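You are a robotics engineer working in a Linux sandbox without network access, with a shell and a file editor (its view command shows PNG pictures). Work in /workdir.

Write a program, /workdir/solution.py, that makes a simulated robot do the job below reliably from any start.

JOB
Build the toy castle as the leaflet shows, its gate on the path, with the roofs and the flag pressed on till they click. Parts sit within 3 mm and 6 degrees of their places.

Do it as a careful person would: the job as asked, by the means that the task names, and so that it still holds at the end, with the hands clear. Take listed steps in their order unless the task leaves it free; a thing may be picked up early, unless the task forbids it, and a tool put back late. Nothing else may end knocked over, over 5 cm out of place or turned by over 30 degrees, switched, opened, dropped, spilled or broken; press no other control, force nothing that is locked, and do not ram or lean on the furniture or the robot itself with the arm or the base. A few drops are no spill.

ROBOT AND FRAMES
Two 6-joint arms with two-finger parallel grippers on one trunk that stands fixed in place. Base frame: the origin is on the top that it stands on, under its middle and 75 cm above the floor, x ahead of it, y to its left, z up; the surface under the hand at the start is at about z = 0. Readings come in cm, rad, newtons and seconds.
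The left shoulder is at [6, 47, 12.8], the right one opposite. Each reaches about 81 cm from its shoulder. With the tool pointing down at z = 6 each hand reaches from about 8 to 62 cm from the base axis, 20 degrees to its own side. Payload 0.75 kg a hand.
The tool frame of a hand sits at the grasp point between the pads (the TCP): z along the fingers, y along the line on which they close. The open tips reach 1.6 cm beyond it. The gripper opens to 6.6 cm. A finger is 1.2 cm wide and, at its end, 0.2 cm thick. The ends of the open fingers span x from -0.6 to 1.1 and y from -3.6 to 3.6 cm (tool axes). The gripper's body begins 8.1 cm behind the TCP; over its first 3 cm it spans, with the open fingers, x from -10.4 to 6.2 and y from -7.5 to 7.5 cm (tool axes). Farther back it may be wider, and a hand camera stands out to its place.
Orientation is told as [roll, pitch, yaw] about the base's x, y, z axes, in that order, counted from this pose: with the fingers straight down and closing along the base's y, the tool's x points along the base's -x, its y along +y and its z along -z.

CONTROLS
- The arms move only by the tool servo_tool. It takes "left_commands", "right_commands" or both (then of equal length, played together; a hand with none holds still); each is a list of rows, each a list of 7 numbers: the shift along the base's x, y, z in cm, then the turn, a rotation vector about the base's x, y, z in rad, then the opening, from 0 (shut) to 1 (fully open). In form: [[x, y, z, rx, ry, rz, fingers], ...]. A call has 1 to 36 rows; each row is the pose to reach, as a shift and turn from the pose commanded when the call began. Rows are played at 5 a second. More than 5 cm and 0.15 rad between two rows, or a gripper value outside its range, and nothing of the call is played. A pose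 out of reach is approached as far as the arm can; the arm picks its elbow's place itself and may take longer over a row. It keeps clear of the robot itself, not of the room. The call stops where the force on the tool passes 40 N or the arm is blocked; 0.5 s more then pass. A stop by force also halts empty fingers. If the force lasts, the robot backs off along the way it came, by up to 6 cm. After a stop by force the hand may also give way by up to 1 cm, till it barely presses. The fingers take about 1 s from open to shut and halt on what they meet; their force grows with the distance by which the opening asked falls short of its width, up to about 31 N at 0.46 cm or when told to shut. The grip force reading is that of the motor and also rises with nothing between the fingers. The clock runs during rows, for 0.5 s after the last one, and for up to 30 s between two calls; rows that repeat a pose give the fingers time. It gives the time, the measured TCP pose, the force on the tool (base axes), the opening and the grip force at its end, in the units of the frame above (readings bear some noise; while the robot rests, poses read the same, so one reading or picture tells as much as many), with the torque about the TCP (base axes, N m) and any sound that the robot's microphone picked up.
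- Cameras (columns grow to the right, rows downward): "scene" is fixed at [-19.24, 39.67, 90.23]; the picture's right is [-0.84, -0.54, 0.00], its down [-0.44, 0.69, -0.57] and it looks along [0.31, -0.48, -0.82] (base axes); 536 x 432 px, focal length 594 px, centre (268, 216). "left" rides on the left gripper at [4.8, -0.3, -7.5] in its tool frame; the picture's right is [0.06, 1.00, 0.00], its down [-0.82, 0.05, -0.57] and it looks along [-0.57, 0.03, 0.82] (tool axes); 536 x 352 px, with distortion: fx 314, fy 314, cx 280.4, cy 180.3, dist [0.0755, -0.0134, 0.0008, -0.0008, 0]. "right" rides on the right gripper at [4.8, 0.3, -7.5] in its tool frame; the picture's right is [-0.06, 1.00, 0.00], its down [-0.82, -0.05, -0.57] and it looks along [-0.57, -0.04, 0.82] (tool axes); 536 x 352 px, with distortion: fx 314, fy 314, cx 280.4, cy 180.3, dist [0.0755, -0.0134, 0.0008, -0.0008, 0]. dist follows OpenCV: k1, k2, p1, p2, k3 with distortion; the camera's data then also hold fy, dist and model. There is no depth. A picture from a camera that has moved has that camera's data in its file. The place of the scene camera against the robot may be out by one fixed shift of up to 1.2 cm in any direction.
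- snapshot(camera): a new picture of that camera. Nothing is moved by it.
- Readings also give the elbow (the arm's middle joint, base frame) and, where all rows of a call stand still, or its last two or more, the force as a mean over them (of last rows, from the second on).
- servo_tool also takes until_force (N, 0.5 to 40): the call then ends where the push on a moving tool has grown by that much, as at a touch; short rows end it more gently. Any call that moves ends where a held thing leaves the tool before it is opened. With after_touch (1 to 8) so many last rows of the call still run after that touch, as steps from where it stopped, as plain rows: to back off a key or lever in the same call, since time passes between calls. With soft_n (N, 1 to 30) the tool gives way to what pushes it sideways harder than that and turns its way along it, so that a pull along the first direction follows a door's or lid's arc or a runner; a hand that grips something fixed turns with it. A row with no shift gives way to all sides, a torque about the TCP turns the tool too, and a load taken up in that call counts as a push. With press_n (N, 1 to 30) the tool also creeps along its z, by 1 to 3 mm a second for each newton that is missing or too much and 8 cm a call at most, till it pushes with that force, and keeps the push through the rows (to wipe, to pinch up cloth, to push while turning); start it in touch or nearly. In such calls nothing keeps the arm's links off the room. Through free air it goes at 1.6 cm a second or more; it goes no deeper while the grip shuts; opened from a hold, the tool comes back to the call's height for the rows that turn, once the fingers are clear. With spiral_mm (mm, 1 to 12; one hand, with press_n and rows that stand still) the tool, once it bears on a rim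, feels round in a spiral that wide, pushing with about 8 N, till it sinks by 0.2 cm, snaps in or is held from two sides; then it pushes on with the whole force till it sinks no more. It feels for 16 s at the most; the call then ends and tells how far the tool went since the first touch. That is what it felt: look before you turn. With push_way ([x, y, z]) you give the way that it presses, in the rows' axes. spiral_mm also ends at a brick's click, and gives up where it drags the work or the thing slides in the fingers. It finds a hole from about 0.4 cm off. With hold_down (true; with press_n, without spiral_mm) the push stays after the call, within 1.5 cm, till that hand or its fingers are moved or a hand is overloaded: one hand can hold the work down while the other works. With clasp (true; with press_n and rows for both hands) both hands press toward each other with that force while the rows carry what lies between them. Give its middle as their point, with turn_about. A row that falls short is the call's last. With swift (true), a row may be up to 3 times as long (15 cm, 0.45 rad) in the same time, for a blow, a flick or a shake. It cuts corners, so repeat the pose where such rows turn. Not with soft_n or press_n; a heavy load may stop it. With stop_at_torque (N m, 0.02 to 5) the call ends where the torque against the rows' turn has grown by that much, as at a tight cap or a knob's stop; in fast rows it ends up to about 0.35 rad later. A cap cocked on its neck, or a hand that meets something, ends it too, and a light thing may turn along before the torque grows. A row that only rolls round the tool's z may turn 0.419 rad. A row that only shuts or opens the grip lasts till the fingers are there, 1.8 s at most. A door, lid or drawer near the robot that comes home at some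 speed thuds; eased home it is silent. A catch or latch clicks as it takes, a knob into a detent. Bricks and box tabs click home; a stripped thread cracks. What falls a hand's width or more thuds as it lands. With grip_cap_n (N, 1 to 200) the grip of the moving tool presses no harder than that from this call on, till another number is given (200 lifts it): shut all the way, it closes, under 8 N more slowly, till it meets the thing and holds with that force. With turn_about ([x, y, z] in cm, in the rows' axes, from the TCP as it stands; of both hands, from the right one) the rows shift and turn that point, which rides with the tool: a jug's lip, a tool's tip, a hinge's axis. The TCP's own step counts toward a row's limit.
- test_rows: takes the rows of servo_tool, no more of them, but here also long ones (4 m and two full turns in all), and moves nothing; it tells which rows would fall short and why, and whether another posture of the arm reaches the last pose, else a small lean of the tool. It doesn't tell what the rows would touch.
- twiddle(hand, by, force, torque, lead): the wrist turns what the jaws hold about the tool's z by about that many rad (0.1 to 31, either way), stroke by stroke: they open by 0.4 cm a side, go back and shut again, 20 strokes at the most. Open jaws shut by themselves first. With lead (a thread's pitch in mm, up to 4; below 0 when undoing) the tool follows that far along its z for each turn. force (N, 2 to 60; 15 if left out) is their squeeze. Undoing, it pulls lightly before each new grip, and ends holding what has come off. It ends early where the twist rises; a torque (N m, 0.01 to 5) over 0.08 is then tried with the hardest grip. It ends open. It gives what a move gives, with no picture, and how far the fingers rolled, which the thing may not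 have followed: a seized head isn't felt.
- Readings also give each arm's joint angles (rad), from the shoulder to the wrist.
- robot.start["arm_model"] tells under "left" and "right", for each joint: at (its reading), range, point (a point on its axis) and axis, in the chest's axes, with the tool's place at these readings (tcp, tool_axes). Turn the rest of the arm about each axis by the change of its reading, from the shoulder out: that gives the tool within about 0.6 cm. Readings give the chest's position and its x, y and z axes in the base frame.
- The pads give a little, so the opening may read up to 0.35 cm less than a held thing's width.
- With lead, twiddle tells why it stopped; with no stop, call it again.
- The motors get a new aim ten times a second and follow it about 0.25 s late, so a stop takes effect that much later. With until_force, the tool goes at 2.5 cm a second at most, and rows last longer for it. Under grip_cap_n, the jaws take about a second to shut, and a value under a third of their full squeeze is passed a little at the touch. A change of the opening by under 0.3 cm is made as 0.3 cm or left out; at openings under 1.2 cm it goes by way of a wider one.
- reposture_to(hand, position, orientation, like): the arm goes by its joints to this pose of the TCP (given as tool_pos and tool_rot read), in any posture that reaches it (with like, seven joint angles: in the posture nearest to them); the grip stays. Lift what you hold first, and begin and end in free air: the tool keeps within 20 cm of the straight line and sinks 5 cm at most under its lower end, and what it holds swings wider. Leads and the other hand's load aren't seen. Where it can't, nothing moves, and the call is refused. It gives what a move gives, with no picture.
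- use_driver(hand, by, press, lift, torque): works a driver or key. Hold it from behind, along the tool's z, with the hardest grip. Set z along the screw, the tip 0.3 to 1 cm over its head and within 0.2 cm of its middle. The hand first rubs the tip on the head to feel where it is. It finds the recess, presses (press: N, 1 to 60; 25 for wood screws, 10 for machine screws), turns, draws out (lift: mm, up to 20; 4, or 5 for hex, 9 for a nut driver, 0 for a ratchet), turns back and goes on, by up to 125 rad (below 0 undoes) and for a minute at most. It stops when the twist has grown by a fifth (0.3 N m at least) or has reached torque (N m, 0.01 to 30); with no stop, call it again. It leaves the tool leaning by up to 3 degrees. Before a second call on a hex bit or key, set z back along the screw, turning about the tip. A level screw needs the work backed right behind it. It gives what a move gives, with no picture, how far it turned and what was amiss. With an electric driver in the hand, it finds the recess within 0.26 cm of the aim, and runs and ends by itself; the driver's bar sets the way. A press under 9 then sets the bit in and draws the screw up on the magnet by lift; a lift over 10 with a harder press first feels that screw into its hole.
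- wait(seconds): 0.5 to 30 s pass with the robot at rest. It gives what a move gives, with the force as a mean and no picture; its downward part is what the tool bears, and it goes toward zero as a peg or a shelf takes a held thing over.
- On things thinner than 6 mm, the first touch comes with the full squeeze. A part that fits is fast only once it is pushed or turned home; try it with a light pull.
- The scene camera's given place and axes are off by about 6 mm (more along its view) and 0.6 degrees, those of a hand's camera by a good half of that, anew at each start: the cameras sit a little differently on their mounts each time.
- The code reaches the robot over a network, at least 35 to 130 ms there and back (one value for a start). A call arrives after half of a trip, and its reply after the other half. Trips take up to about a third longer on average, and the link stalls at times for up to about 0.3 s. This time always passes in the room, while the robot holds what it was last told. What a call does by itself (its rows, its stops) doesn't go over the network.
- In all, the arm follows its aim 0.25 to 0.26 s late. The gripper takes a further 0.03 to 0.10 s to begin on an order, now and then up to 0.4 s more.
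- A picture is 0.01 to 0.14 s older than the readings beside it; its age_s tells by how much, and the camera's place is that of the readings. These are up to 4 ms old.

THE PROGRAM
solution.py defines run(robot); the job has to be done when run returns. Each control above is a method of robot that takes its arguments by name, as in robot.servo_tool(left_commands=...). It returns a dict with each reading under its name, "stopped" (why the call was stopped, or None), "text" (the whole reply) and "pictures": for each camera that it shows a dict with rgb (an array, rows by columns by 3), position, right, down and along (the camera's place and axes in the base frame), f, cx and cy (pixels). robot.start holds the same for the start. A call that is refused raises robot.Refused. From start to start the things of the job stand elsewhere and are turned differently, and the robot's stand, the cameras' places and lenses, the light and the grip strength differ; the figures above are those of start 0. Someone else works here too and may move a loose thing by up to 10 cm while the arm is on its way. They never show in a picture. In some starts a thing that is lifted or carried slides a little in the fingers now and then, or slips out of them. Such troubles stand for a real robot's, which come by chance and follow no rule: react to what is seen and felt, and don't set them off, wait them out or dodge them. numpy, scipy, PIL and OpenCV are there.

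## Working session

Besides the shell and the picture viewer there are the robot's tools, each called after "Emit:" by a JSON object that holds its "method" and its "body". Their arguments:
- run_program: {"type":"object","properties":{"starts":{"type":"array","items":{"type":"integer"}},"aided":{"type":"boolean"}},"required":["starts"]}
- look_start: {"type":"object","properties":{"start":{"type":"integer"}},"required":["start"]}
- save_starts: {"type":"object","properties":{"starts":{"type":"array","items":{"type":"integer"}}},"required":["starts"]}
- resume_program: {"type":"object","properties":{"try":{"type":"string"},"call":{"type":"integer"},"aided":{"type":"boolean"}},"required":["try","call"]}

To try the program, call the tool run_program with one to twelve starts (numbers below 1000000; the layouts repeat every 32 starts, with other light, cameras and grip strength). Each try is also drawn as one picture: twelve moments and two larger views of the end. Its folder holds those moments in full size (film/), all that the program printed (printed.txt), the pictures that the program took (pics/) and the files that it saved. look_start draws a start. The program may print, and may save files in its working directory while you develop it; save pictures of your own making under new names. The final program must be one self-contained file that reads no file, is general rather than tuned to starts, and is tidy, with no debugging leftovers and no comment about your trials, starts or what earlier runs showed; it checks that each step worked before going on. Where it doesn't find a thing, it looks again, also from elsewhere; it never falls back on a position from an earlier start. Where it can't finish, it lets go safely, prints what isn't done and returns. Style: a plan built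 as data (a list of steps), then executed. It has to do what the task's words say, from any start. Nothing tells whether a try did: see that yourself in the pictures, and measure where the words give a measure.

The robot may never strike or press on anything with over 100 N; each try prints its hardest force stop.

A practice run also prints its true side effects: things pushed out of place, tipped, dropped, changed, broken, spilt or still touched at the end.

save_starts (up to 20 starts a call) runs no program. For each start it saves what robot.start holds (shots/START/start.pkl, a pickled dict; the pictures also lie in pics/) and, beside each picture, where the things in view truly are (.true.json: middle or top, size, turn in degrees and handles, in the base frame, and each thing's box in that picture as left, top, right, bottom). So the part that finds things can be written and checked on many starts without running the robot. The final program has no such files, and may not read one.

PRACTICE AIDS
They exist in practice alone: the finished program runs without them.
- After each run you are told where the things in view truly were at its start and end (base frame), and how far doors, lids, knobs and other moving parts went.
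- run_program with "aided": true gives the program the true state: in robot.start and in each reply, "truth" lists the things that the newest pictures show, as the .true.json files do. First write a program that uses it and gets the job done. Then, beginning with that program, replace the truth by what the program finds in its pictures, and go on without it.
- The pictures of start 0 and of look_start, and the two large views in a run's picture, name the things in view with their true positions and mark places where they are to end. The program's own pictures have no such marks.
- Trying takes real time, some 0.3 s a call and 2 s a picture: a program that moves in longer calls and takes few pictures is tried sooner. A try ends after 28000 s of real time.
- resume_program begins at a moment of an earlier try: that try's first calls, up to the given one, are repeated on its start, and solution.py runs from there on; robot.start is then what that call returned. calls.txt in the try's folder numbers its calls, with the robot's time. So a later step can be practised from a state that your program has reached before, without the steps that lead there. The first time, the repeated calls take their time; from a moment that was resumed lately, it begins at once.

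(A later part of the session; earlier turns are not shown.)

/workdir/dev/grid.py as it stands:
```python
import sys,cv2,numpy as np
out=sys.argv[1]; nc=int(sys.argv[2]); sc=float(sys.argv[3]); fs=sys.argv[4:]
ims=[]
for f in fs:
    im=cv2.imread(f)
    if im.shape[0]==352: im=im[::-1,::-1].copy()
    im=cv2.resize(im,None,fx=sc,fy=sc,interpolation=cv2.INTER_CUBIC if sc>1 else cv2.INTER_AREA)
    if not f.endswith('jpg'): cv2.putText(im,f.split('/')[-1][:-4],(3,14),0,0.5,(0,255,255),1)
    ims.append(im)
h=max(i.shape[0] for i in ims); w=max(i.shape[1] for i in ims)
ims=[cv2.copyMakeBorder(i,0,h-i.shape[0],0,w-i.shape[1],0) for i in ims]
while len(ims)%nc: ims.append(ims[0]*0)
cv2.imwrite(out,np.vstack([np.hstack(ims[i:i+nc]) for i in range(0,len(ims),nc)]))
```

Emit:
{"method": "run_program", "body": {"starts": [7036,7037,7038,7039,7040,7041,7042,7043,7044,7045,7046,7047]}}

```text
start 7036: the program ran to its end; ended at 1228 s after 959 calls; force stops 0; side effects: none; picture: runs/065_start7036/film.png
truly, at the start (base frame, cm): castle base middle [21.8, 4.4, 0.7], turned 0.0 degrees; short tower middle [-0.2, 26.5, 3.9], turned 61.0 degrees; tall tower middle [28.9, 25.2, 5.2], turned 82.0 degrees; castle wall middle [11.6, -21.5, 3.6], turned -95.0 degrees; castle wall middle [16.5, -21.9, 3.6], turned -95.0 degrees; gate wall middle [30.7, -18.4, 2.9], turned 98.0 degrees; portcullis middle [19.4, -32.7, 4.6], turned -95.0 degrees; tower roof middle [17.1, 23.5, 2.5], turned -57.0 degrees; tower roof middle [41.4, 35.5, 2.5], turned -12.0 degrees; tower roof middle [21.0, 53.7, 2.5], turned 23.0 degrees; toy flag middle [24.9, -29.8, 0.8], turned 41.0 degrees; leaflet middle [47.9, -3.7, 13.3], turned -90.0 degrees; slotted board middle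 [16.2, -25.8, 1.2], turned -95.0 degrees
truly, at the end (base frame, cm): castle base middle [21.8, 4.2, 0.7], turned 0.0 degrees; short tower middle [15.3, -1.5, 4.4], turned 30.0 degrees; short tower middle [28.3, -1.4, 4.4], turned 150.0 degrees; tall tower middle [21.7, 9.9, 5.7], turned -89.0 degrees; castle wall middle [18.6, 4.2, 4.0], turned -119.0 degrees; gate wall middle [21.9, -1.4, 4.2], turned -180.0 degrees; portcullis middle [21.9, -1.3, 5.0], turned 1.0 degrees; tower roof middle [15.3, -1.5, 10.2], turned -90.0 degrees; tower roof middle [28.3, -1.4, 10.2], turned 90.0 degrees; tower roof middle [21.7, 9.9, 12.8], turned -89.0 degrees; toy flag middle [21.7, 8.7, 17.2], turned -90.0 degrees; slotted board middle [16.0, -26.0, 1.2], turned -95.0 degrees
Setback: the left wall has to be gripped anew
Setback: the left wall has to be gripped anew
The castle is built.

start 7037: the program ran to its end; ended at 1140 s after 850 calls; force stops 0; side effects: none; picture: runs/065_start7037/film.png
truly, at the start (base frame, cm): castle base middle [19.6, -5.1, 0.7], turned 80.0 degrees; short tower middle [15.3, 22.1, 3.9], turned 71.0 degrees; short tower middle [47.5, 33.0, 3.9], turned 136.0 degrees; tall tower middle [42.3, 19.2, 5.2], turned -123.0 degrees; castle wall middle [19.3, -29.0, 3.6], turned -76.0 degrees; castle wall middle [24.2, -27.7, 3.6], turned -76.0 degrees; gate wall middle [40.3, -51.4, 2.9], turned -12.0 degrees; portcullis middle [30.5, -36.8, 4.6], turned -76.0 degrees; tower roof middle [24.1, 22.2, 2.5], turned -174.0 degrees; tower roof middle [11.5, 31.1, 2.5], turned 2.0 degrees; tower roof middle [31.1, 11.9, 2.5], turned -172.0 degrees; toy flag middle [43.4, -15.8, 0.4], turned 81.0 degrees; slotted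 board middle [25.2, -31.5, 1.2], turned -76.0 degrees; leaflet middle [59.1, -6.6, 13.3], turned -90.0 degrees
truly, at the end (base frame, cm): castle base middle [19.6, -5.3, 0.7], turned 80.0 degrees; short tower middle [24.1, -12.7, 4.4], turned 110.0 degrees; short tower middle [26.3, 0.1, 4.4], turned -131.0 degrees; tall tower middle [14.1, -4.4, 5.7], turned -8.0 degrees; castle wall middle [19.1, -8.5, 4.0], turned 140.0 degrees; castle wall middle [20.1, -2.1, 4.0], turned 20.0 degrees; gate wall middle [25.2, -6.3, 4.2], turned -99.0 degrees; portcullis middle [25.1, -6.3, 5.0], turned -99.0 degrees; tower roof middle [24.1, -12.7, 10.2], turned -129.0 degrees; tower roof middle [26.3, 0.1, 10.2], turned -131.0 degrees; tower roof middle [14.1, -4.4, 12.8], turned 112.0 degrees; toy flag middle [15.3, -4.6, 17.2], turned -10.0 degrees; slotted board middle [24.8, -31.6, 1.2], turned -76.0 degrees
Setback: the short tower is not where it was
The castle is built.

start 7038: the program ran to its end; ended at 1179 s after 947 calls; force stops 0; side effects: none; picture: runs/065_start7038/film.png
truly, at the start (base frame, cm): castle base middle [21.1, -6.4, 0.7], turned 82.0 degrees; short tower middle [41.4, 13.6, 3.9], turned 82.0 degrees; short tower middle [46.0, 32.1, 3.9], turned -90.0 degrees; tall tower middle [33.4, 24.5, 5.2], turned 107.0 degrees; castle wall middle [24.4, -29.9, 3.6], turned -88.0 degrees; castle wall middle [29.4, -29.7, 3.6], turned -88.0 degrees; gate wall middle [37.5, -14.1, 2.9], turned -91.0 degrees; portcullis middle [33.7, -40.0, 4.6], turned -88.0 degrees; tower roof middle [19.3, 10.0, 2.5], turned -174.0 degrees; tower roof middle [4.9, 14.9, 2.5], turned 93.0 degrees; tower roof middle [24.9, 39.1, 2.5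], turned -94.0 degrees; toy flag middle [10.7, -32.1, 0.4], turned 71.0 degrees; leaflet middle [59.8, -10.4, 13.3], turned -98.0 degrees; slotted board middle [29.6, -33.6, 1.2], turned -88.0 degrees
truly, at the end (base frame, cm): castle base middle [21.1, -6.4, 0.7], turned 82.0 degrees; short tower middle [25.8, -13.7, 4.4], turned 112.0 degrees; short tower middle [27.6, -0.8, 4.4], turned -128.0 degrees; tall tower middle [15.5, -5.7, 5.7], turned -7.0 degrees; castle wall middle [20.7, -9.6, 4.0], turned 142.0 degrees; castle wall middle [21.6, -3.2, 4.0], turned -159.0 degrees; gate wall middle [26.7, -7.2, 4.2], turned -98.0 degrees; portcullis middle [26.7, -7.3, 5.0], turned -98.0 degrees; tower roof middle [25.8, -13.7, 10.2], turned -128.0 degrees; tower roof middle [27.6, -0.8, 10.2], turned 112.0 degrees; tower roof middle [15.5, -5.7, 12.8], turned -67.0 degrees; toy flag middle [16.7, -5.8, 17.2], turned -8.0 degrees; slotted board middle [29.4, -33.7, 1.2], turned -88.0 degrees
The castle is built.

start 7039: the program ran to its end; ended at 1292 s after 1052 calls; force stops 0; side effects: none; picture: runs/065_start7039/film.png
truly, at the start (base frame, cm): castle base middle [20.3, -0.8, 0.7], turned -119.0 degrees; short tower middle [12.6, 21.0, 3.9], turned 71.0 degrees; short tower middle [36.4, 40.8, 3.9], turned 71.0 degrees; tall tower middle [38.2, 22.8, 5.2], turned 161.0 degrees; castle wall middle [19.1, -26.2, 3.6], turned -87.0 degrees; castle wall middle [24.1, -25.9, 3.6], turned -87.0 degrees; gate wall middle [39.7, -36.3, 2.9], turned 173.0 degrees; portcullis middle [28.5, -36.0, 4.6], turned -87.0 degrees; tower roof middle [25.1, 19.0, 2.5], turned -89.0 degrees; tower roof middle [24.6, 27.5, 2.5], turned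 38.0 degrees; tower roof middle [20.3, 37.4, 2.5], turned 115.0 degrees; toy flag middle [11.4, -30.8, 0.4], turned 161.0 degrees; leaflet middle [54.2, -5.0, 13.3], turned -82.0 degrees; slotted board middle [24.3, -29.8, 1.2], turned -87.0 degrees
truly, at the end (base frame, cm): castle base middle [20.8, -0.7, 0.7], turned -118.0 degrees; short tower middle [18.9, 7.6, 4.4], turned -88.0 degrees; short tower middle [12.8, -3.9, 4.4], turned 32.0 degrees; tall tower middle [25.8, -3.4, 5.7], turned 152.0 degrees; castle wall middle [22.3, 2.1, 4.0], turned 122.0 degrees; castle wall middle [19.3, -3.7, 4.0], turned -178.0 degrees; gate wall middle [15.9, 1.9, 4.2], turned 62.0 degrees; portcullis middle [16.0, 1.8, 5.0], turned -118.0 degrees; tower roof middle [18.9, 7.6, 10.2], turned 152.0 degrees; tower roof middle [12.8, -3.9, 10.2], turned -149.0 degrees; tower roof middle [25.8, -3.4, 12.8], turned -148.0 degrees; toy flag middle [24.8, -2.9, 17.2], turned 153.0 degrees; slotted board middle [24.1, -29.8, 1.2], turned -87.0 degrees
The castle is built.

start 7040: the program ran to its end; ended at 1263 s after 973 calls; force stops 0; side effects: none; picture: runs/065_start7040/film.png
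truly, at the start (base frame, cm): castle base middle [26.9, -5.2, 0.7], turned 169.0 degrees; short tower middle [33.3, 12.7, 3.9], turned -153.0 degrees; short tower middle [38.5, 38.5, 3.9], turned 137.0 degrees; tall tower middle [9.3, 2.7, 5.2], turned -165.0 degrees; castle wall middle [28.7, -27.1, 3.6], turned -86.0 degrees; castle wall middle [33.7, -26.8, 3.6], turned -86.0 degrees; gate wall middle [9.9, -22.4, 2.9], turned 79.0 degrees; portcullis middle [38.3, -36.8, 4.6], turned -86.0 degrees; tower roof middle [46.0, 26.9, 2.5], turned 130.0 degrees; tower roof middle [19.9, 16.3, 2.5], turned 117.0 degrees; tower roof middle [27.4, 27.6, 2.5], turned -93.0 degrees; toy flag middle [26.6, -39.3, 0.9], turned -105.0 degrees; leaflet middle [54.9, -13.0, 13.3], turned -86.0 degrees; slotted board middle [34.0, -30.6, 1.2], turned -86.0 degrees
truly, at the end (base frame, cm): castle base middle [27.3, -6.0, 0.7], turned 169.0 degrees; short tower middle [34.8, -1.7, 4.4], turned -161.0 degrees; short tower middle [21.9, 0.8, 4.4], turned -42.0 degrees; tall tower middle [26.2, -11.5, 5.7], turned 80.0 degrees; castle wall middle [30.4, -6.6, 4.0], turned -131.0 degrees; castle wall middle [24.1, -5.4, 4.0], turned 109.0 degrees; gate wall middle [28.4, -0.5, 4.2], turned 169.0 degrees; portcullis middle [28.4, -0.5, 5.0], turned -10.0 degrees; tower roof middle [21.9, 0.8, 10.2], turned 138.0 degrees; tower roof middle [34.8, -1.7, 10.2], turned -41.0 degrees; tower roof middle [26.2, -11.5, 12.8], turned -40.0 degrees; toy flag middle [26.4, -10.3, 17.2], turned 81.0 degrees; slotted board middle [33.8, -30.7, 1.2], turned -85.0 degrees
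Setback: the tall tower has to be gripped anew, squarely
The castle is built.

start 7041: the program ran to its end; ended at 1078 s after 846 calls; force stops 0; side effects: none; picture: runs/065_start7041/film.png
truly, at the start (base frame, cm): castle base middle [26.4, -2.9, 0.7], turned -87.0 degrees; short tower middle [42.5, 12.3, 3.9], turned 165.0 degrees; short tower middle [31.9, 29.5, 3.9], turned -112.0 degrees; tall tower middle [29.1, 21.7, 5.2], turned -69.0 degrees; castle wall middle [25.3, -29.5, 3.6], turned -90.0 degrees; castle wall middle [30.3, -29.5, 3.6], turned -90.0 degrees; gate wall middle [8.2, -30.6, 2.9], turned -39.0 degrees; tower roof middle [11.2, 7.5, 2.5], turned -91.0 degrees; tower roof middle [23.5, 30.4, 2.5], turned -102.0 degrees; tower roof middle [46.6, 37.5, 2.5], turned -72.0 degrees; toy flag middle [42.3, -41.2, 0.4], turned -99.0 degrees; leaflet middle [59.6, -12.3, 13.3], turned -89.0 degrees; slotted board middle [30.3, -33.4, 1.2], turned -90.0 degrees
truly, at the end (base frame, cm): castle base middle [26.6, -3.2, 0.7], turned -87.0 degrees; short tower middle [21.3, -10.0, 4.4], turned 62.0 degrees; short tower middle [20.6, 2.9, 4.4], turned -57.0 degrees; tall tower middle [32.3, -2.9, 5.7], turned -177.0 degrees; castle wall middle [26.5, 0.1, 4.0], turned 153.0 degrees; castle wall middle [26.8, -6.5, 4.0], turned 33.0 degrees; gate wall middle [21.0, -3.6, 4.2], turned -87.0 degrees; portcullis middle [21.1, -3.6, 5.0], turned 93.0 degrees; tower roof middle [20.6, 2.9, 10.2], turned -176.0 degrees; tower roof middle [21.3, -10.0, 10.2], turned -58.0 degrees; tower roof middle [32.3, -2.9, 12.8], turned 123.0 degrees; toy flag middle [31.1, -3.0, 17.2], turned -177.0 degrees; slotted board middle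 [30.0, -33.5, 1.2], turned -90.0 degrees
The castle is built.

start 7042: the program ran to its end; ended at 1099 s after 868 calls; force stops 0; side effects: none; picture: runs/065_start7042/film.png
truly, at the start (base frame, cm): castle base middle [30.1, -7.9, 0.7], turned -105.0 degrees; short tower middle [47.5, 17.3, 3.9], turned -1.0 degrees; short tower middle [39.6, 26.7, 3.9], turned -3.0 degrees; tall tower middle [54.8, 28.6, 5.2], turned -173.0 degrees; castle wall middle [28.4, -33.2, 3.6], turned -74.0 degrees; castle wall middle [33.2, -31.8, 3.6], turned -74.0 degrees; gate wall middle [15.1, -18.8, 2.9], turned 168.0 degrees; portcullis middle [39.8, -40.7, 4.6], turned -74.0 degrees; tower roof middle [21.2, 9.7, 2.5], turned -164.0 degrees; tower roof middle [29.1, 24.9, 2.5], turned -106.0 degrees; tower roof middle [28.7, 37.1, 2.5], turned 103.0 degrees; toy flag middle [15.7, -28.4, 0.4], turned -127.0 degrees; leaflet middle [56.4, -13.5, 13.3], turned -88.0 degrees; slotted board middle [34.3, -35.5, 1.2], turned -74.0 degrees
truly, at the end (base frame, cm): castle base middle [29.8, -7.9, 0.7], turned -105.0 degrees; short tower middle [26.1, -0.1, 4.4], turned -75.0 degrees; short tower middle [22.7, -12.7, 4.4], turned 45.0 degrees; tall tower middle [35.3, -9.4, 5.7], turned 165.0 degrees; castle wall middle [30.7, -4.7, 4.0], turned 135.0 degrees; castle wall middle [29.0, -11.0, 4.0], turned 15.0 degrees; gate wall middle [24.3, -6.4, 4.2], turned 75.0 degrees; portcullis middle [24.3, -6.3, 5.0], turned -105.0 degrees; tower roof middle [26.1, -0.1, 10.2], turned 105.0 degrees; tower roof middle [22.7, -12.7, 10.2], turned 106.0 degrees; tower roof middle [35.3, -9.4, 12.8], turned 165.0 degrees; toy flag middle [34.2,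 -9.1, 17.2], turned 165.0 degrees; slotted board middle [33.8, -35.6, 1.2], turned -74.0 degrees
The castle is built.

start 7043: the program ran to its end; ended at 1134 s after 893 calls; force stops 0; side effects: none; picture: runs/065_start7043/film.png
truly, at the start (base frame, cm): castle base middle [27.7, -4.8, 0.7], turned -91.0 degrees; short tower middle [28.7, 44.0, 3.9], turned 149.0 degrees; short tower middle [33.6, 26.0, 3.9], turned -109.0 degrees; tall tower middle [24.3, 21.4, 5.2], turned -10.0 degrees; castle wall middle [21.0, -35.8, 3.6], turned -75.0 degrees; castle wall middle [25.9, -34.5, 3.6], turned -75.0 degrees; gate wall middle [17.9, -17.7, 2.9], turned 178.0 degrees; portcullis middle [32.3, -43.5, 4.6], turned -75.0 degrees; tower roof middle [11.1, 3.5, 2.5], turned -171.0 degrees; tower roof middle [16.5, 28.4, 2.5], turned -94.0 degrees; tower roof middle [28.3, 12.9, 2.5], turned -129.0 degrees; toy flag middle [45.5, -48.2, 0.4], turned -146.0 degrees; leaflet middle [58.5, 4.0, 13.3], turned -81.0 degrees; slotted board middle [26.9, -38.2, 1.2], turned -75.0 degrees
truly, at the end (base frame, cm): castle base middle [27.7, -4.5, 0.7], turned -90.0 degrees; short tower middle [22.1, -11.1, 4.4], turned 60.0 degrees; short tower middle [22.0, 1.9, 4.4], turned -59.0 degrees; tall tower middle [33.3, -4.5, 5.7], turned -180.0 degrees; castle wall middle [27.7, -1.3, 4.0], turned 150.0 degrees; castle wall middle [27.7, -7.7, 4.0], turned 31.0 degrees; gate wall middle [22.1, -4.5, 4.2], turned 90.0 degrees; portcullis middle [22.0, -4.5, 5.0], turned 90.0 degrees; tower roof middle [22.0, 1.9, 10.2], turned -179.0 degrees; tower roof middle [22.1, -11.1, 10.2], turned 0.0 degrees; tower roof middle [33.3, -4.5, 12.8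], turned -120.0 degrees; toy flag middle [32.1, -4.5, 17.2], turned -179.0 degrees; slotted board middle [26.8, -38.3, 1.2], turned -75.0 degrees
The castle is built.

start 7044: the program ran to its end; ended at 1167 s after 936 calls; force stops 0; side effects: none; picture: runs/065_start7044/film.png
truly, at the start (base frame, cm): castle base middle [24.1, -4.9, 0.7], turned -93.0 degrees; short tower middle [36.6, 19.7, 3.9], turned -10.0 degrees; short tower middle [33.0, 9.4, 3.9], turned -179.0 degrees; tall tower middle [23.7, 16.3, 5.2], turned 114.0 degrees; castle wall middle [23.9, -31.2, 3.6], turned -95.0 degrees; castle wall middle [28.9, -31.7, 3.6], turned -95.0 degrees; gate wall middle [24.4, -19.7, 2.9], turned -27.0 degrees; portcullis middle [31.7, -42.4, 4.6], turned -95.0 degrees; tower roof middle [14.7, 14.5, 2.5], turned -110.0 degrees; tower roof middle [9.0, 22.8, 2.5], turned 89.0 degrees; tower roof middle [21.6, 32.4, 2.5], turned -132.0 degrees; toy flag middle [36.4, -18.4, 0.4], turned 72.0 degrees; leaflet middle [52.5, -14.1, 13.3], turned -89.0 degrees; slotted board middle [28.5, -35.6, 1.2], turned -95.0 degrees
truly, at the end (base frame, cm): castle base middle [24.3, -5.0, 0.7], turned -92.0 degrees; short tower middle [18.4, -11.3, 4.4], turned 57.0 degrees; short tower middle [18.9, 1.8, 4.4], turned -61.0 degrees; tall tower middle [29.9, -5.1, 5.7], turned 178.0 degrees; castle wall middle [24.4, -1.7, 4.0], turned 148.0 degrees; castle wall middle [24.1, -8.2, 4.0], turned 29.0 degrees; gate wall middle [18.7, -4.8, 4.2], turned -92.0 degrees; portcullis middle [18.7, -4.8, 5.0], turned 87.0 degrees; tower roof middle [18.9, 1.8, 10.2], turned -121.0 degrees; tower roof middle [18.4, -11.3, 10.2], turned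 117.0 degrees; tower roof middle [29.9, -5.1, 12.8], turned 118.0 degrees; toy flag middle [28.7, -5.1, 17.2], turned 178.0 degrees; slotted board middle [28.3, -35.6, 1.2], turned -95.0 degrees; leaflet middle [52.5, -14.1, 13.3], turned -89.0 degrees
The castle is built.

start 7045: the program ran to its end; ended at 1163 s after 915 calls; force stops 0; side effects: none; picture: runs/065_start7045/film.png
truly, at the start (base frame, cm): castle base middle [25.8, -5.4, 0.7], turned 147.0 degrees; short tower middle [30.7, 38.1, 3.9], turned -171.0 degrees; short tower middle [13.8, 35.6, 3.9], turned -177.0 degrees; tall tower middle [34.6, 19.8, 5.2], turned 133.0 degrees; castle wall middle [29.8, -29.9, 3.6], turned -102.0 degrees; castle wall middle [34.7, -30.9, 3.6], turned -102.0 degrees; gate wall middle [10.6, -10.6, 2.9], turned -155.0 degrees; portcullis middle [36.3, -41.9, 4.6], turned -102.0 degrees; tower roof middle [28.2, 30.1, 2.5], turned 54.0 degrees; tower roof middle [42.5, 37.7, 2.5], turned -108.0 degrees; tower roof middle [26.7, 19.8, 2.5], turned 98.0 degrees; toy flag middle [31.5, -18.5, 0.4], turned 10.0 degrees; slotted board middle [33.9, -34.7, 1.2], turned -102.0 degrees; leaflet middle [56.9, 1.0, 13.3], turned -76.0 degrees
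truly, at the end (base frame, cm): castle base middle [26.2, -5.6, 0.7], turned 147.0 degrees; short tower middle [34.7, -4.4, 4.4], turned 177.0 degrees; short tower middle [23.8, 2.7, 4.4], turned -62.0 degrees; tall tower middle [23.2, -10.4, 5.7], turned 57.0 degrees; castle wall middle [28.9, -7.3, 4.0], turned 28.0 degrees; castle wall middle [23.5, -3.9, 4.0], turned -93.0 degrees; gate wall middle [29.3, -0.8, 4.2], turned 147.0 degrees; portcullis middle [29.3, -0.8, 5.0], turned -33.0 degrees; tower roof middle [34.7, -4.4, 10.2], turned -3.0 degrees; tower roof middle [23.8, 2.7, 10.2], turned 178.0 degrees; tower roof middle [23.2, -10.4, 12.8], turned 117.0 degrees; toy flag middle [23.8, -9.4, 17.2], turned 57.0 degrees; slotted board middle [33.8, -34.8, 1.2], turned -102.0 degrees
The castle is built.

start 7046: the program ran to its end; ended at 1139 s after 841 calls; force stops 0; side effects: none; picture: runs/065_start7046/film.png
truly, at the start (base frame, cm): castle base middle [27.3, -10.2, 0.7], turned -4.0 degrees; short tower middle [26.5, 6.0, 3.9], turned -135.0 degrees; short tower middle [48.5, 25.4, 3.9], turned 106.0 degrees; tall tower middle [33.5, 23.4, 5.2], turned 32.0 degrees; castle wall middle [26.8, -29.1, 3.6], turned -91.0 degrees; castle wall middle [31.8, -29.2, 3.6], turned -91.0 degrees; gate wall middle [11.9, -28.4, 2.9], turned 31.0 degrees; portcullis middle [35.5, -39.7, 4.6], turned -91.0 degrees; tower roof middle [39.1, 33.7, 2.5], turned -18.0 degrees; tower roof middle [21.8, 16.9, 2.5], turned -168.0 degrees; tower roof middle [10.1, 19.3, 2.5], turned -14.0 degrees; toy flag middle [23.6, -51.6, 0.4], turned 98.0 degrees; leaflet middle [54.0, -12.3, 13.3], turned -93.0 degrees; slotted board middle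 [31.8, -33.1, 1.2], turned -91.0 degrees
truly, at the end (base frame, cm): castle base middle [27.4, -10.1, 0.7], turned -5.0 degrees; short tower middle [20.4, -15.1, 4.4], turned 26.0 degrees; short tower middle [33.4, -16.3, 4.4], turned 145.0 degrees; tall tower middle [27.8, -4.5, 5.7], turned -95.0 degrees; castle wall middle [24.1, -9.8, 4.0], turned -125.0 degrees; castle wall middle [30.6, -10.4, 4.0], turned 115.0 degrees; gate wall middle [26.8, -15.7, 4.2], turned -5.0 degrees; portcullis middle [26.8, -15.7, 5.0], turned -5.0 degrees; tower roof middle [20.4, -15.1, 10.2], turned -154.0 degrees; tower roof middle [33.4, -16.3, 10.2], turned 85.0 degrees; tower roof middle [27.8, -4.5, 12.8], turned 25.0 degrees; toy flag middle [27.8, -5.7, 17.2], turned -95.0 degrees; slotted board middle [31.6, -33.2, 1.2], turned -92.0 degrees
Setback: the dark roof is not where it was
The castle is built.

start 7047: the program ran to its end; ended at 1158 s after 849 calls; force stops 0; side effects: none; picture: runs/065_start7047/film.png
truly, at the start (base frame, cm): castle base middle [26.8, 1.8, 0.7], turned 103.0 degrees; short tower middle [47.5, 30.3, 3.9], turned 22.0 degrees; short tower middle [40.1, 42.9, 3.9], turned -75.0 degrees; tall tower middle [17.0, 37.6, 5.2], turned -121.0 degrees; castle wall middle [25.3, -19.5, 3.6], turned -90.0 degrees; castle wall middle [30.3, -19.5, 3.6], turned -90.0 degrees; gate wall middle [18.1, -31.2, 2.9], turned -100.0 degrees; portcullis middle [34.2, -29.9, 4.6], turned -90.0 degrees; tower roof middle [37.4, 24.9, 2.5], turned -73.0 degrees; tower roof middle [18.1, 18.9, 2.5], turned -65.0 degrees; tower roof middle [33.8, 34.3, 2.5], turned 71.0 degrees; toy flag middle [48.0, -33.6, 0.4], turned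 -80.0 degrees; slotted board middle [30.3, -23.4, 1.2], turned -90.0 degrees; leaflet middle [54.1, -3.6, 13.3], turned -96.0 degrees
truly, at the end (base frame, cm): castle base middle [26.2, 1.5, 0.7], turned 104.0 degrees; short tower middle [33.2, -3.4, 4.4], turned 134.0 degrees; short tower middle [30.1, 9.2, 4.4], turned -107.0 degrees; tall tower middle [20.8, 0.1, 5.7], turned 14.0 degrees; castle wall middle [27.0, -1.6, 4.0], turned -16.0 degrees; castle wall middle [25.4, 4.6, 4.0], turned -136.0 degrees; gate wall middle [31.6, 2.8, 4.2], turned 105.0 degrees; portcullis middle [31.6, 2.8, 5.0], turned -76.0 degrees; tower roof middle [33.2, -3.4, 10.2], turned 14.0 degrees; tower roof middle [30.1, 9.2, 10.2], turned -107.0 degrees; tower roof middle [20.8, 0.1, 12.8], turned -106.0 degrees; toy flag middle [21.9, 0.4, 17.2], turned 14.0 degrees; slotted board middle [29.9, -23.7, 1.2], turned -88.0 degrees
Setback: the dark roof is not where it was
The castle is built.
```

```bash
cd /workdir && cmp solution.py dev/release_065.py && echo same && cat dev/judge.py && cat > /tmp/e065.txt <<'EOF'
7037 19.6 -5.3 80 24.1 -12.7 4.4 110 26.3 0.1 4.4 -131 14.1 -4.4 5.7 -8 19.1 -8.5 4.0 140 20.1 -2.1 4.0 20 25.2 -6.3 4.2 -99 25.1 -6.3 5.0 -99 24.1 -12.7 10.2 -129 26.3 0.1 10.2 -131 14.1 -4.4 12.8 112 15.3 -4.6 17.2 -10
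7038 21.1 -6.4 82 25.8 -13.7 4.4 112 27.6 -0.8 4.4 -128 15.5 -5.7 5.7 -7 20.7 -9.6 4.0 142 21.6 -3.2 4.0 -159 26.7 -7.2 4.2 -98 26.7 -7.3 5.0 -98 25.8 -13.7 10.2 -128 27.6 -0.8 10.2 112 15.5 -5.7 12.8 -67 16.7 -5.8 17.2 -8
7039 20.8 -0.7 -118 18.9 7.6 4.4 -88 12.8 -3.9 4.4 32 25.8 -3.4 5.7 152 22.3 2.1 4.0 122 19.3 -3.7 4.0 -178 15.9 1.9 4.2 62 16.0 1.8 5.0 -118 18.9 7.6 10.2 152 12.8 -3.9 10.2 -149 25.8 -3.4 12.8 -148 24.8 -2.9 17.2 153
7040 27.3 -6.0 169 34.8 -1.7 4.4 -161 21.9 0.8 4.4 -42 26.2 -11.5 5.7 80 30.4 -6.6 4.0 -131 24.1 -5.4 4.0 109 28.4 -0.5 4.2 169 28.4 -0.5 5.0 -10 21.9 0.8 10.2 138 34.8 -1.7 10.2 -41 26.2 -11.5 12.8 -40 26.4 -10.3 17.2 81
7041 26.6 -3.2 -87 21.3 -10.0 4.4 62 20.6 2.9 4.4 -57 32.3 -2.9 5.7 -177 26.5 0.1 4.0 153 26.8 -6.5 4.0 33 21.0 -3.6 4.2 -87 21.1 -3.6 5.0 93 20.6 2.9 10.2 -176 21.3 -10.0 10.2 -58 32.3 -2.9 12.8 123 31.1 -3.0 17.2 -177
7042 29.8 -7.9 -105 26.1 -0.1 4.4 -75 22.7 -12.7 4.4 45 35.3 -9.4 5.7 165 30.7 -4.7 4.0 135 29.0 -11.0 4.0 15 24.3 -6.4 4.2 75 24.3 -6.3 5.0 -105 26.1 -0.1 10.2 105 22.7 -12.7 10.2 106 35.3 -9.4 12.8 165 34.2 -9.1 17.2 165
7043 27.7 -4.5 -90 22.1 -11.1 4.4 60 22.0 1.9 4.4 -59 33.3 -4.5 5.7 -180 27.7 -1.3 4.0 150 27.7 -7.7 4.0 31 22.1 -4.5 4.2 90 22.0 -4.5 5.0 90 22.0 1.9 10.2 -179 22.1 -11.1 10.2 0 33.3 -4.5 12.8 -120 32.1 -4.5 17.2 -179
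7044 24.3 -5.0 -92 18.4 -11.3 4.4 57 18.9 1.8 4.4 -61 29.9 -5.1 5.7 178 24.4 -1.7 4.0 148 24.1 -8.2 4.0 29 18.7 -4.8 4.2 -92 18.7 -4.8 5.0 87 18.9 1.8 10.2 -121 18.4 -11.3 10.2 117 29.9 -5.1 12.8 118 28.7 -5.1 17.2 178
7045 26.2 -5.6 147 34.7 -4.4 4.4 177 23.8 2.7 4.4 -62 23.2 -10.4 5.7 57 28.9 -7.3 4.0 28 23.5 -3.9 4.0 -93 29.3 -0.8 4.2 147 29.3 -0.8 5.0 -33 34.7 -4.4 10.2 -3 23.8 2.7 10.2 178 23.2 -10.4 12.8 117 23.8 -9.4 17.2 57
7046 27.4 -10.1 -5 20.4 -15.1 4.4 26 33.4 -16.3 4.4 145 27.8 -4.5 5.7 -95 24.1 -9.8 4.0 -125 30.6 -10.4 4.0 115 26.8 -15.7 4.2 -5 26.8 -15.7 5.0 -5 20.4 -15.1 10.2 -154 33.4 -16.3 10.2 85 27.8 -4.5 12.8 25 27.8 -5.7 17.2 -95
7047 26.2 1.5 104 33.2 -3.4 4.4 134 30.1 9.2 4.4 -107 20.8 0.1 5.7 14 27.0 -1.6 4.0 -16 25.4 4.6 4.0 -136 31.6 2.8 4.2 105 31.6 2.8 5.0 -76 33.2 -3.4 10.2 14 30.1 9.2 10.2 -107 20.8 0.1 12.8 -106 21.9 0.4 17.2 14
EOF
python3 dev/judge.py < /tmp/e065.txt; ls runs/065_start7036/pics | tail -4
```

```text
same
import sys,numpy as np
# line: start | base x y yaw | 11 parts x y z yaw (short,short,tall,wall,wall,gate,port,roof,roof,red,flag)
def R(a): a=np.radians(a); return np.array([[np.cos(a),-np.sin(a)],[np.sin(a),np.cos(a)]])
r=13/3**.5; P=lambda b,d:R(b)@[d,0]
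sh=[(P(210,r),30),(P(330,r),150)]
want=[(sh,4.4,360),(sh,4.4,360),([(P(90,r),-90)],5.7,360)]+[([(P(150,r/2),240),(P(30,r/2),120)],4.0,180)]*2+[([(P(270,r/2),0)],4.2,180),([(P(270,r/2),0)],5.0,180),(sh,10.15,60),(sh,10.15,60),([(P(90,r),-90)],12.75,60),([(P(90,r-1.17),-90)],17.2,360)]
for l in sys.stdin:
    v=[float(x) for x in l.replace(';',' ').split()]
    if not v: continue
    o=np.array(v[1:3])+R(v[3])@[0,-1.85]; D=[];A=[]
    for (opts,z,per),p in zip(want,np.reshape(v[4:],(-1,4))):
        q=R(-v[3])@(p[:2]-o); xy,yaw=min(opts,key=lambda e:np.linalg.norm(e[0]-q))
        D.append(np.hypot(np.linalg.norm(xy-q),p[2]-z)); A.append(abs((p[3]-v[3]-yaw+per/2)%per-per/2))
    print(int(v[0]),len(D),'parts; worst %.1f mm, %.0f deg'%(10*max(D),max(A)))
7037 11 parts; worst 1.4 mm, 2 deg
7038 11 parts; worst 1.3 mm, 1 deg
7039 11 parts; worst 2.0 mm, 1 deg
7040 11 parts; worst 1.2 mm, 2 deg
7041 11 parts; worst 1.4 mm, 1 deg
7042 11 parts; worst 1.7 mm, 1 deg
7043 11 parts; worst 1.5 mm, 1 deg
7044 11 parts; worst 1.2 mm, 1 deg
7045 11 parts; worst 1.1 mm, 1 deg
7046 11 parts; worst 1.1 mm, 1 deg
7047 11 parts; worst 1.1 mm, 1 deg
997_right.json
997_right.png
998_left.json
998_left.png
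```

View /workdir/runs/065_start7036/film.png

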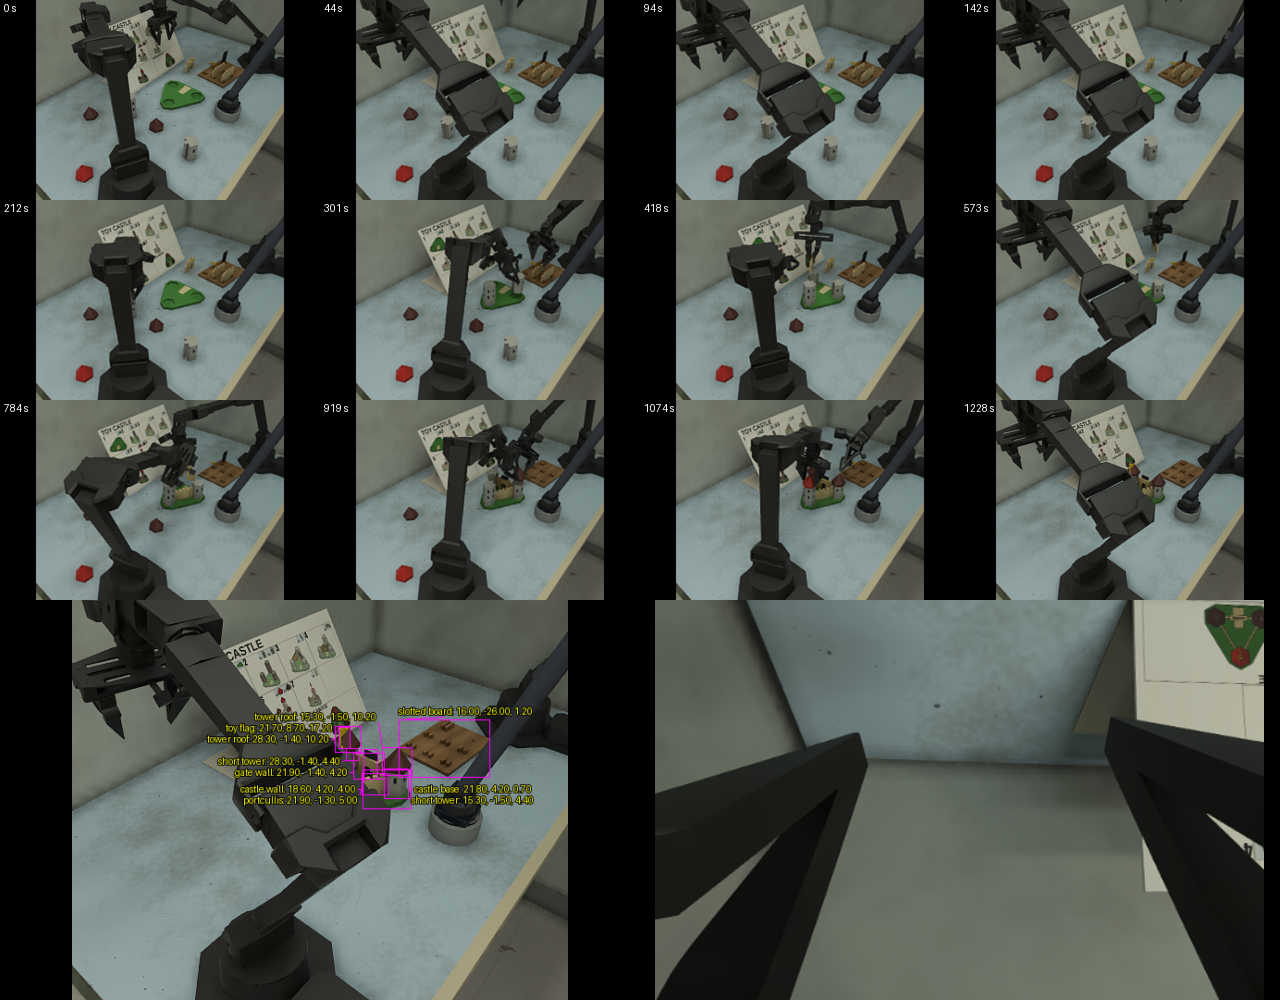

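```bash
cd /workdir && F=$(ls runs/065_start7036/pics/*.png | grep -v scene | sort -t/ -k4 -n | tail -3); echo $F; python3 dev/grid.py /tmp/g.png 3 0.9 $F; echo "7036 21.8 4.2 0 15.3 -1.5 4.4 30 28.3 -1.4 4.4 150 21.7 9.9 5.7 -89 18.6 4.2 4.0 -119 18.6 4.2 4.0 -119 21.9 -1.4 4.2 -180 21.9 -1.3 5.0 1 15.3 -1.5 10.2 -90 28.3 -1.4 10.2 90 21.7 9.9 12.8 -89 21.7 8.7 17.2 -90" | python3 dev/judge.py; for d in runs/065_*; do echo "${d##*_}: $(grep -ci 'snap' $d/printed.txt) $(cat $d/printed.txt | tr '\n' '|' | cut -c1-150)"; done
```

```text
runs/065_start7036/pics/1009_right.png runs/065_start7036/pics/1012_left.png runs/065_start7036/pics/1014_left.png
7036 11 parts; worst 1.4 mm, 1 deg
start7036: 0 Setback: the left wall has to be gripped anew|Setback: the left wall has to be gripped anew|The castle is built.|
start7037: 0 Setback: the short tower is not where it was|The castle is built.|
start7038: 0 The castle is built.|
start7039: 0 The castle is built.|
start7040: 0 Setback: the tall tower has to be gripped anew, squarely|The castle is built.|
start7041: 0 The castle is built.|
start7042: 0 The castle is built.|
start7043: 0 The castle is built.|
start7044: 0 The castle is built.|
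start7045: 0 The castle is built.|
start7046: 0 Setback: the dark roof is not where it was|The castle is built.|
start7047: 0 Setback: the dark roof is not where it was|The castle is built.|
```

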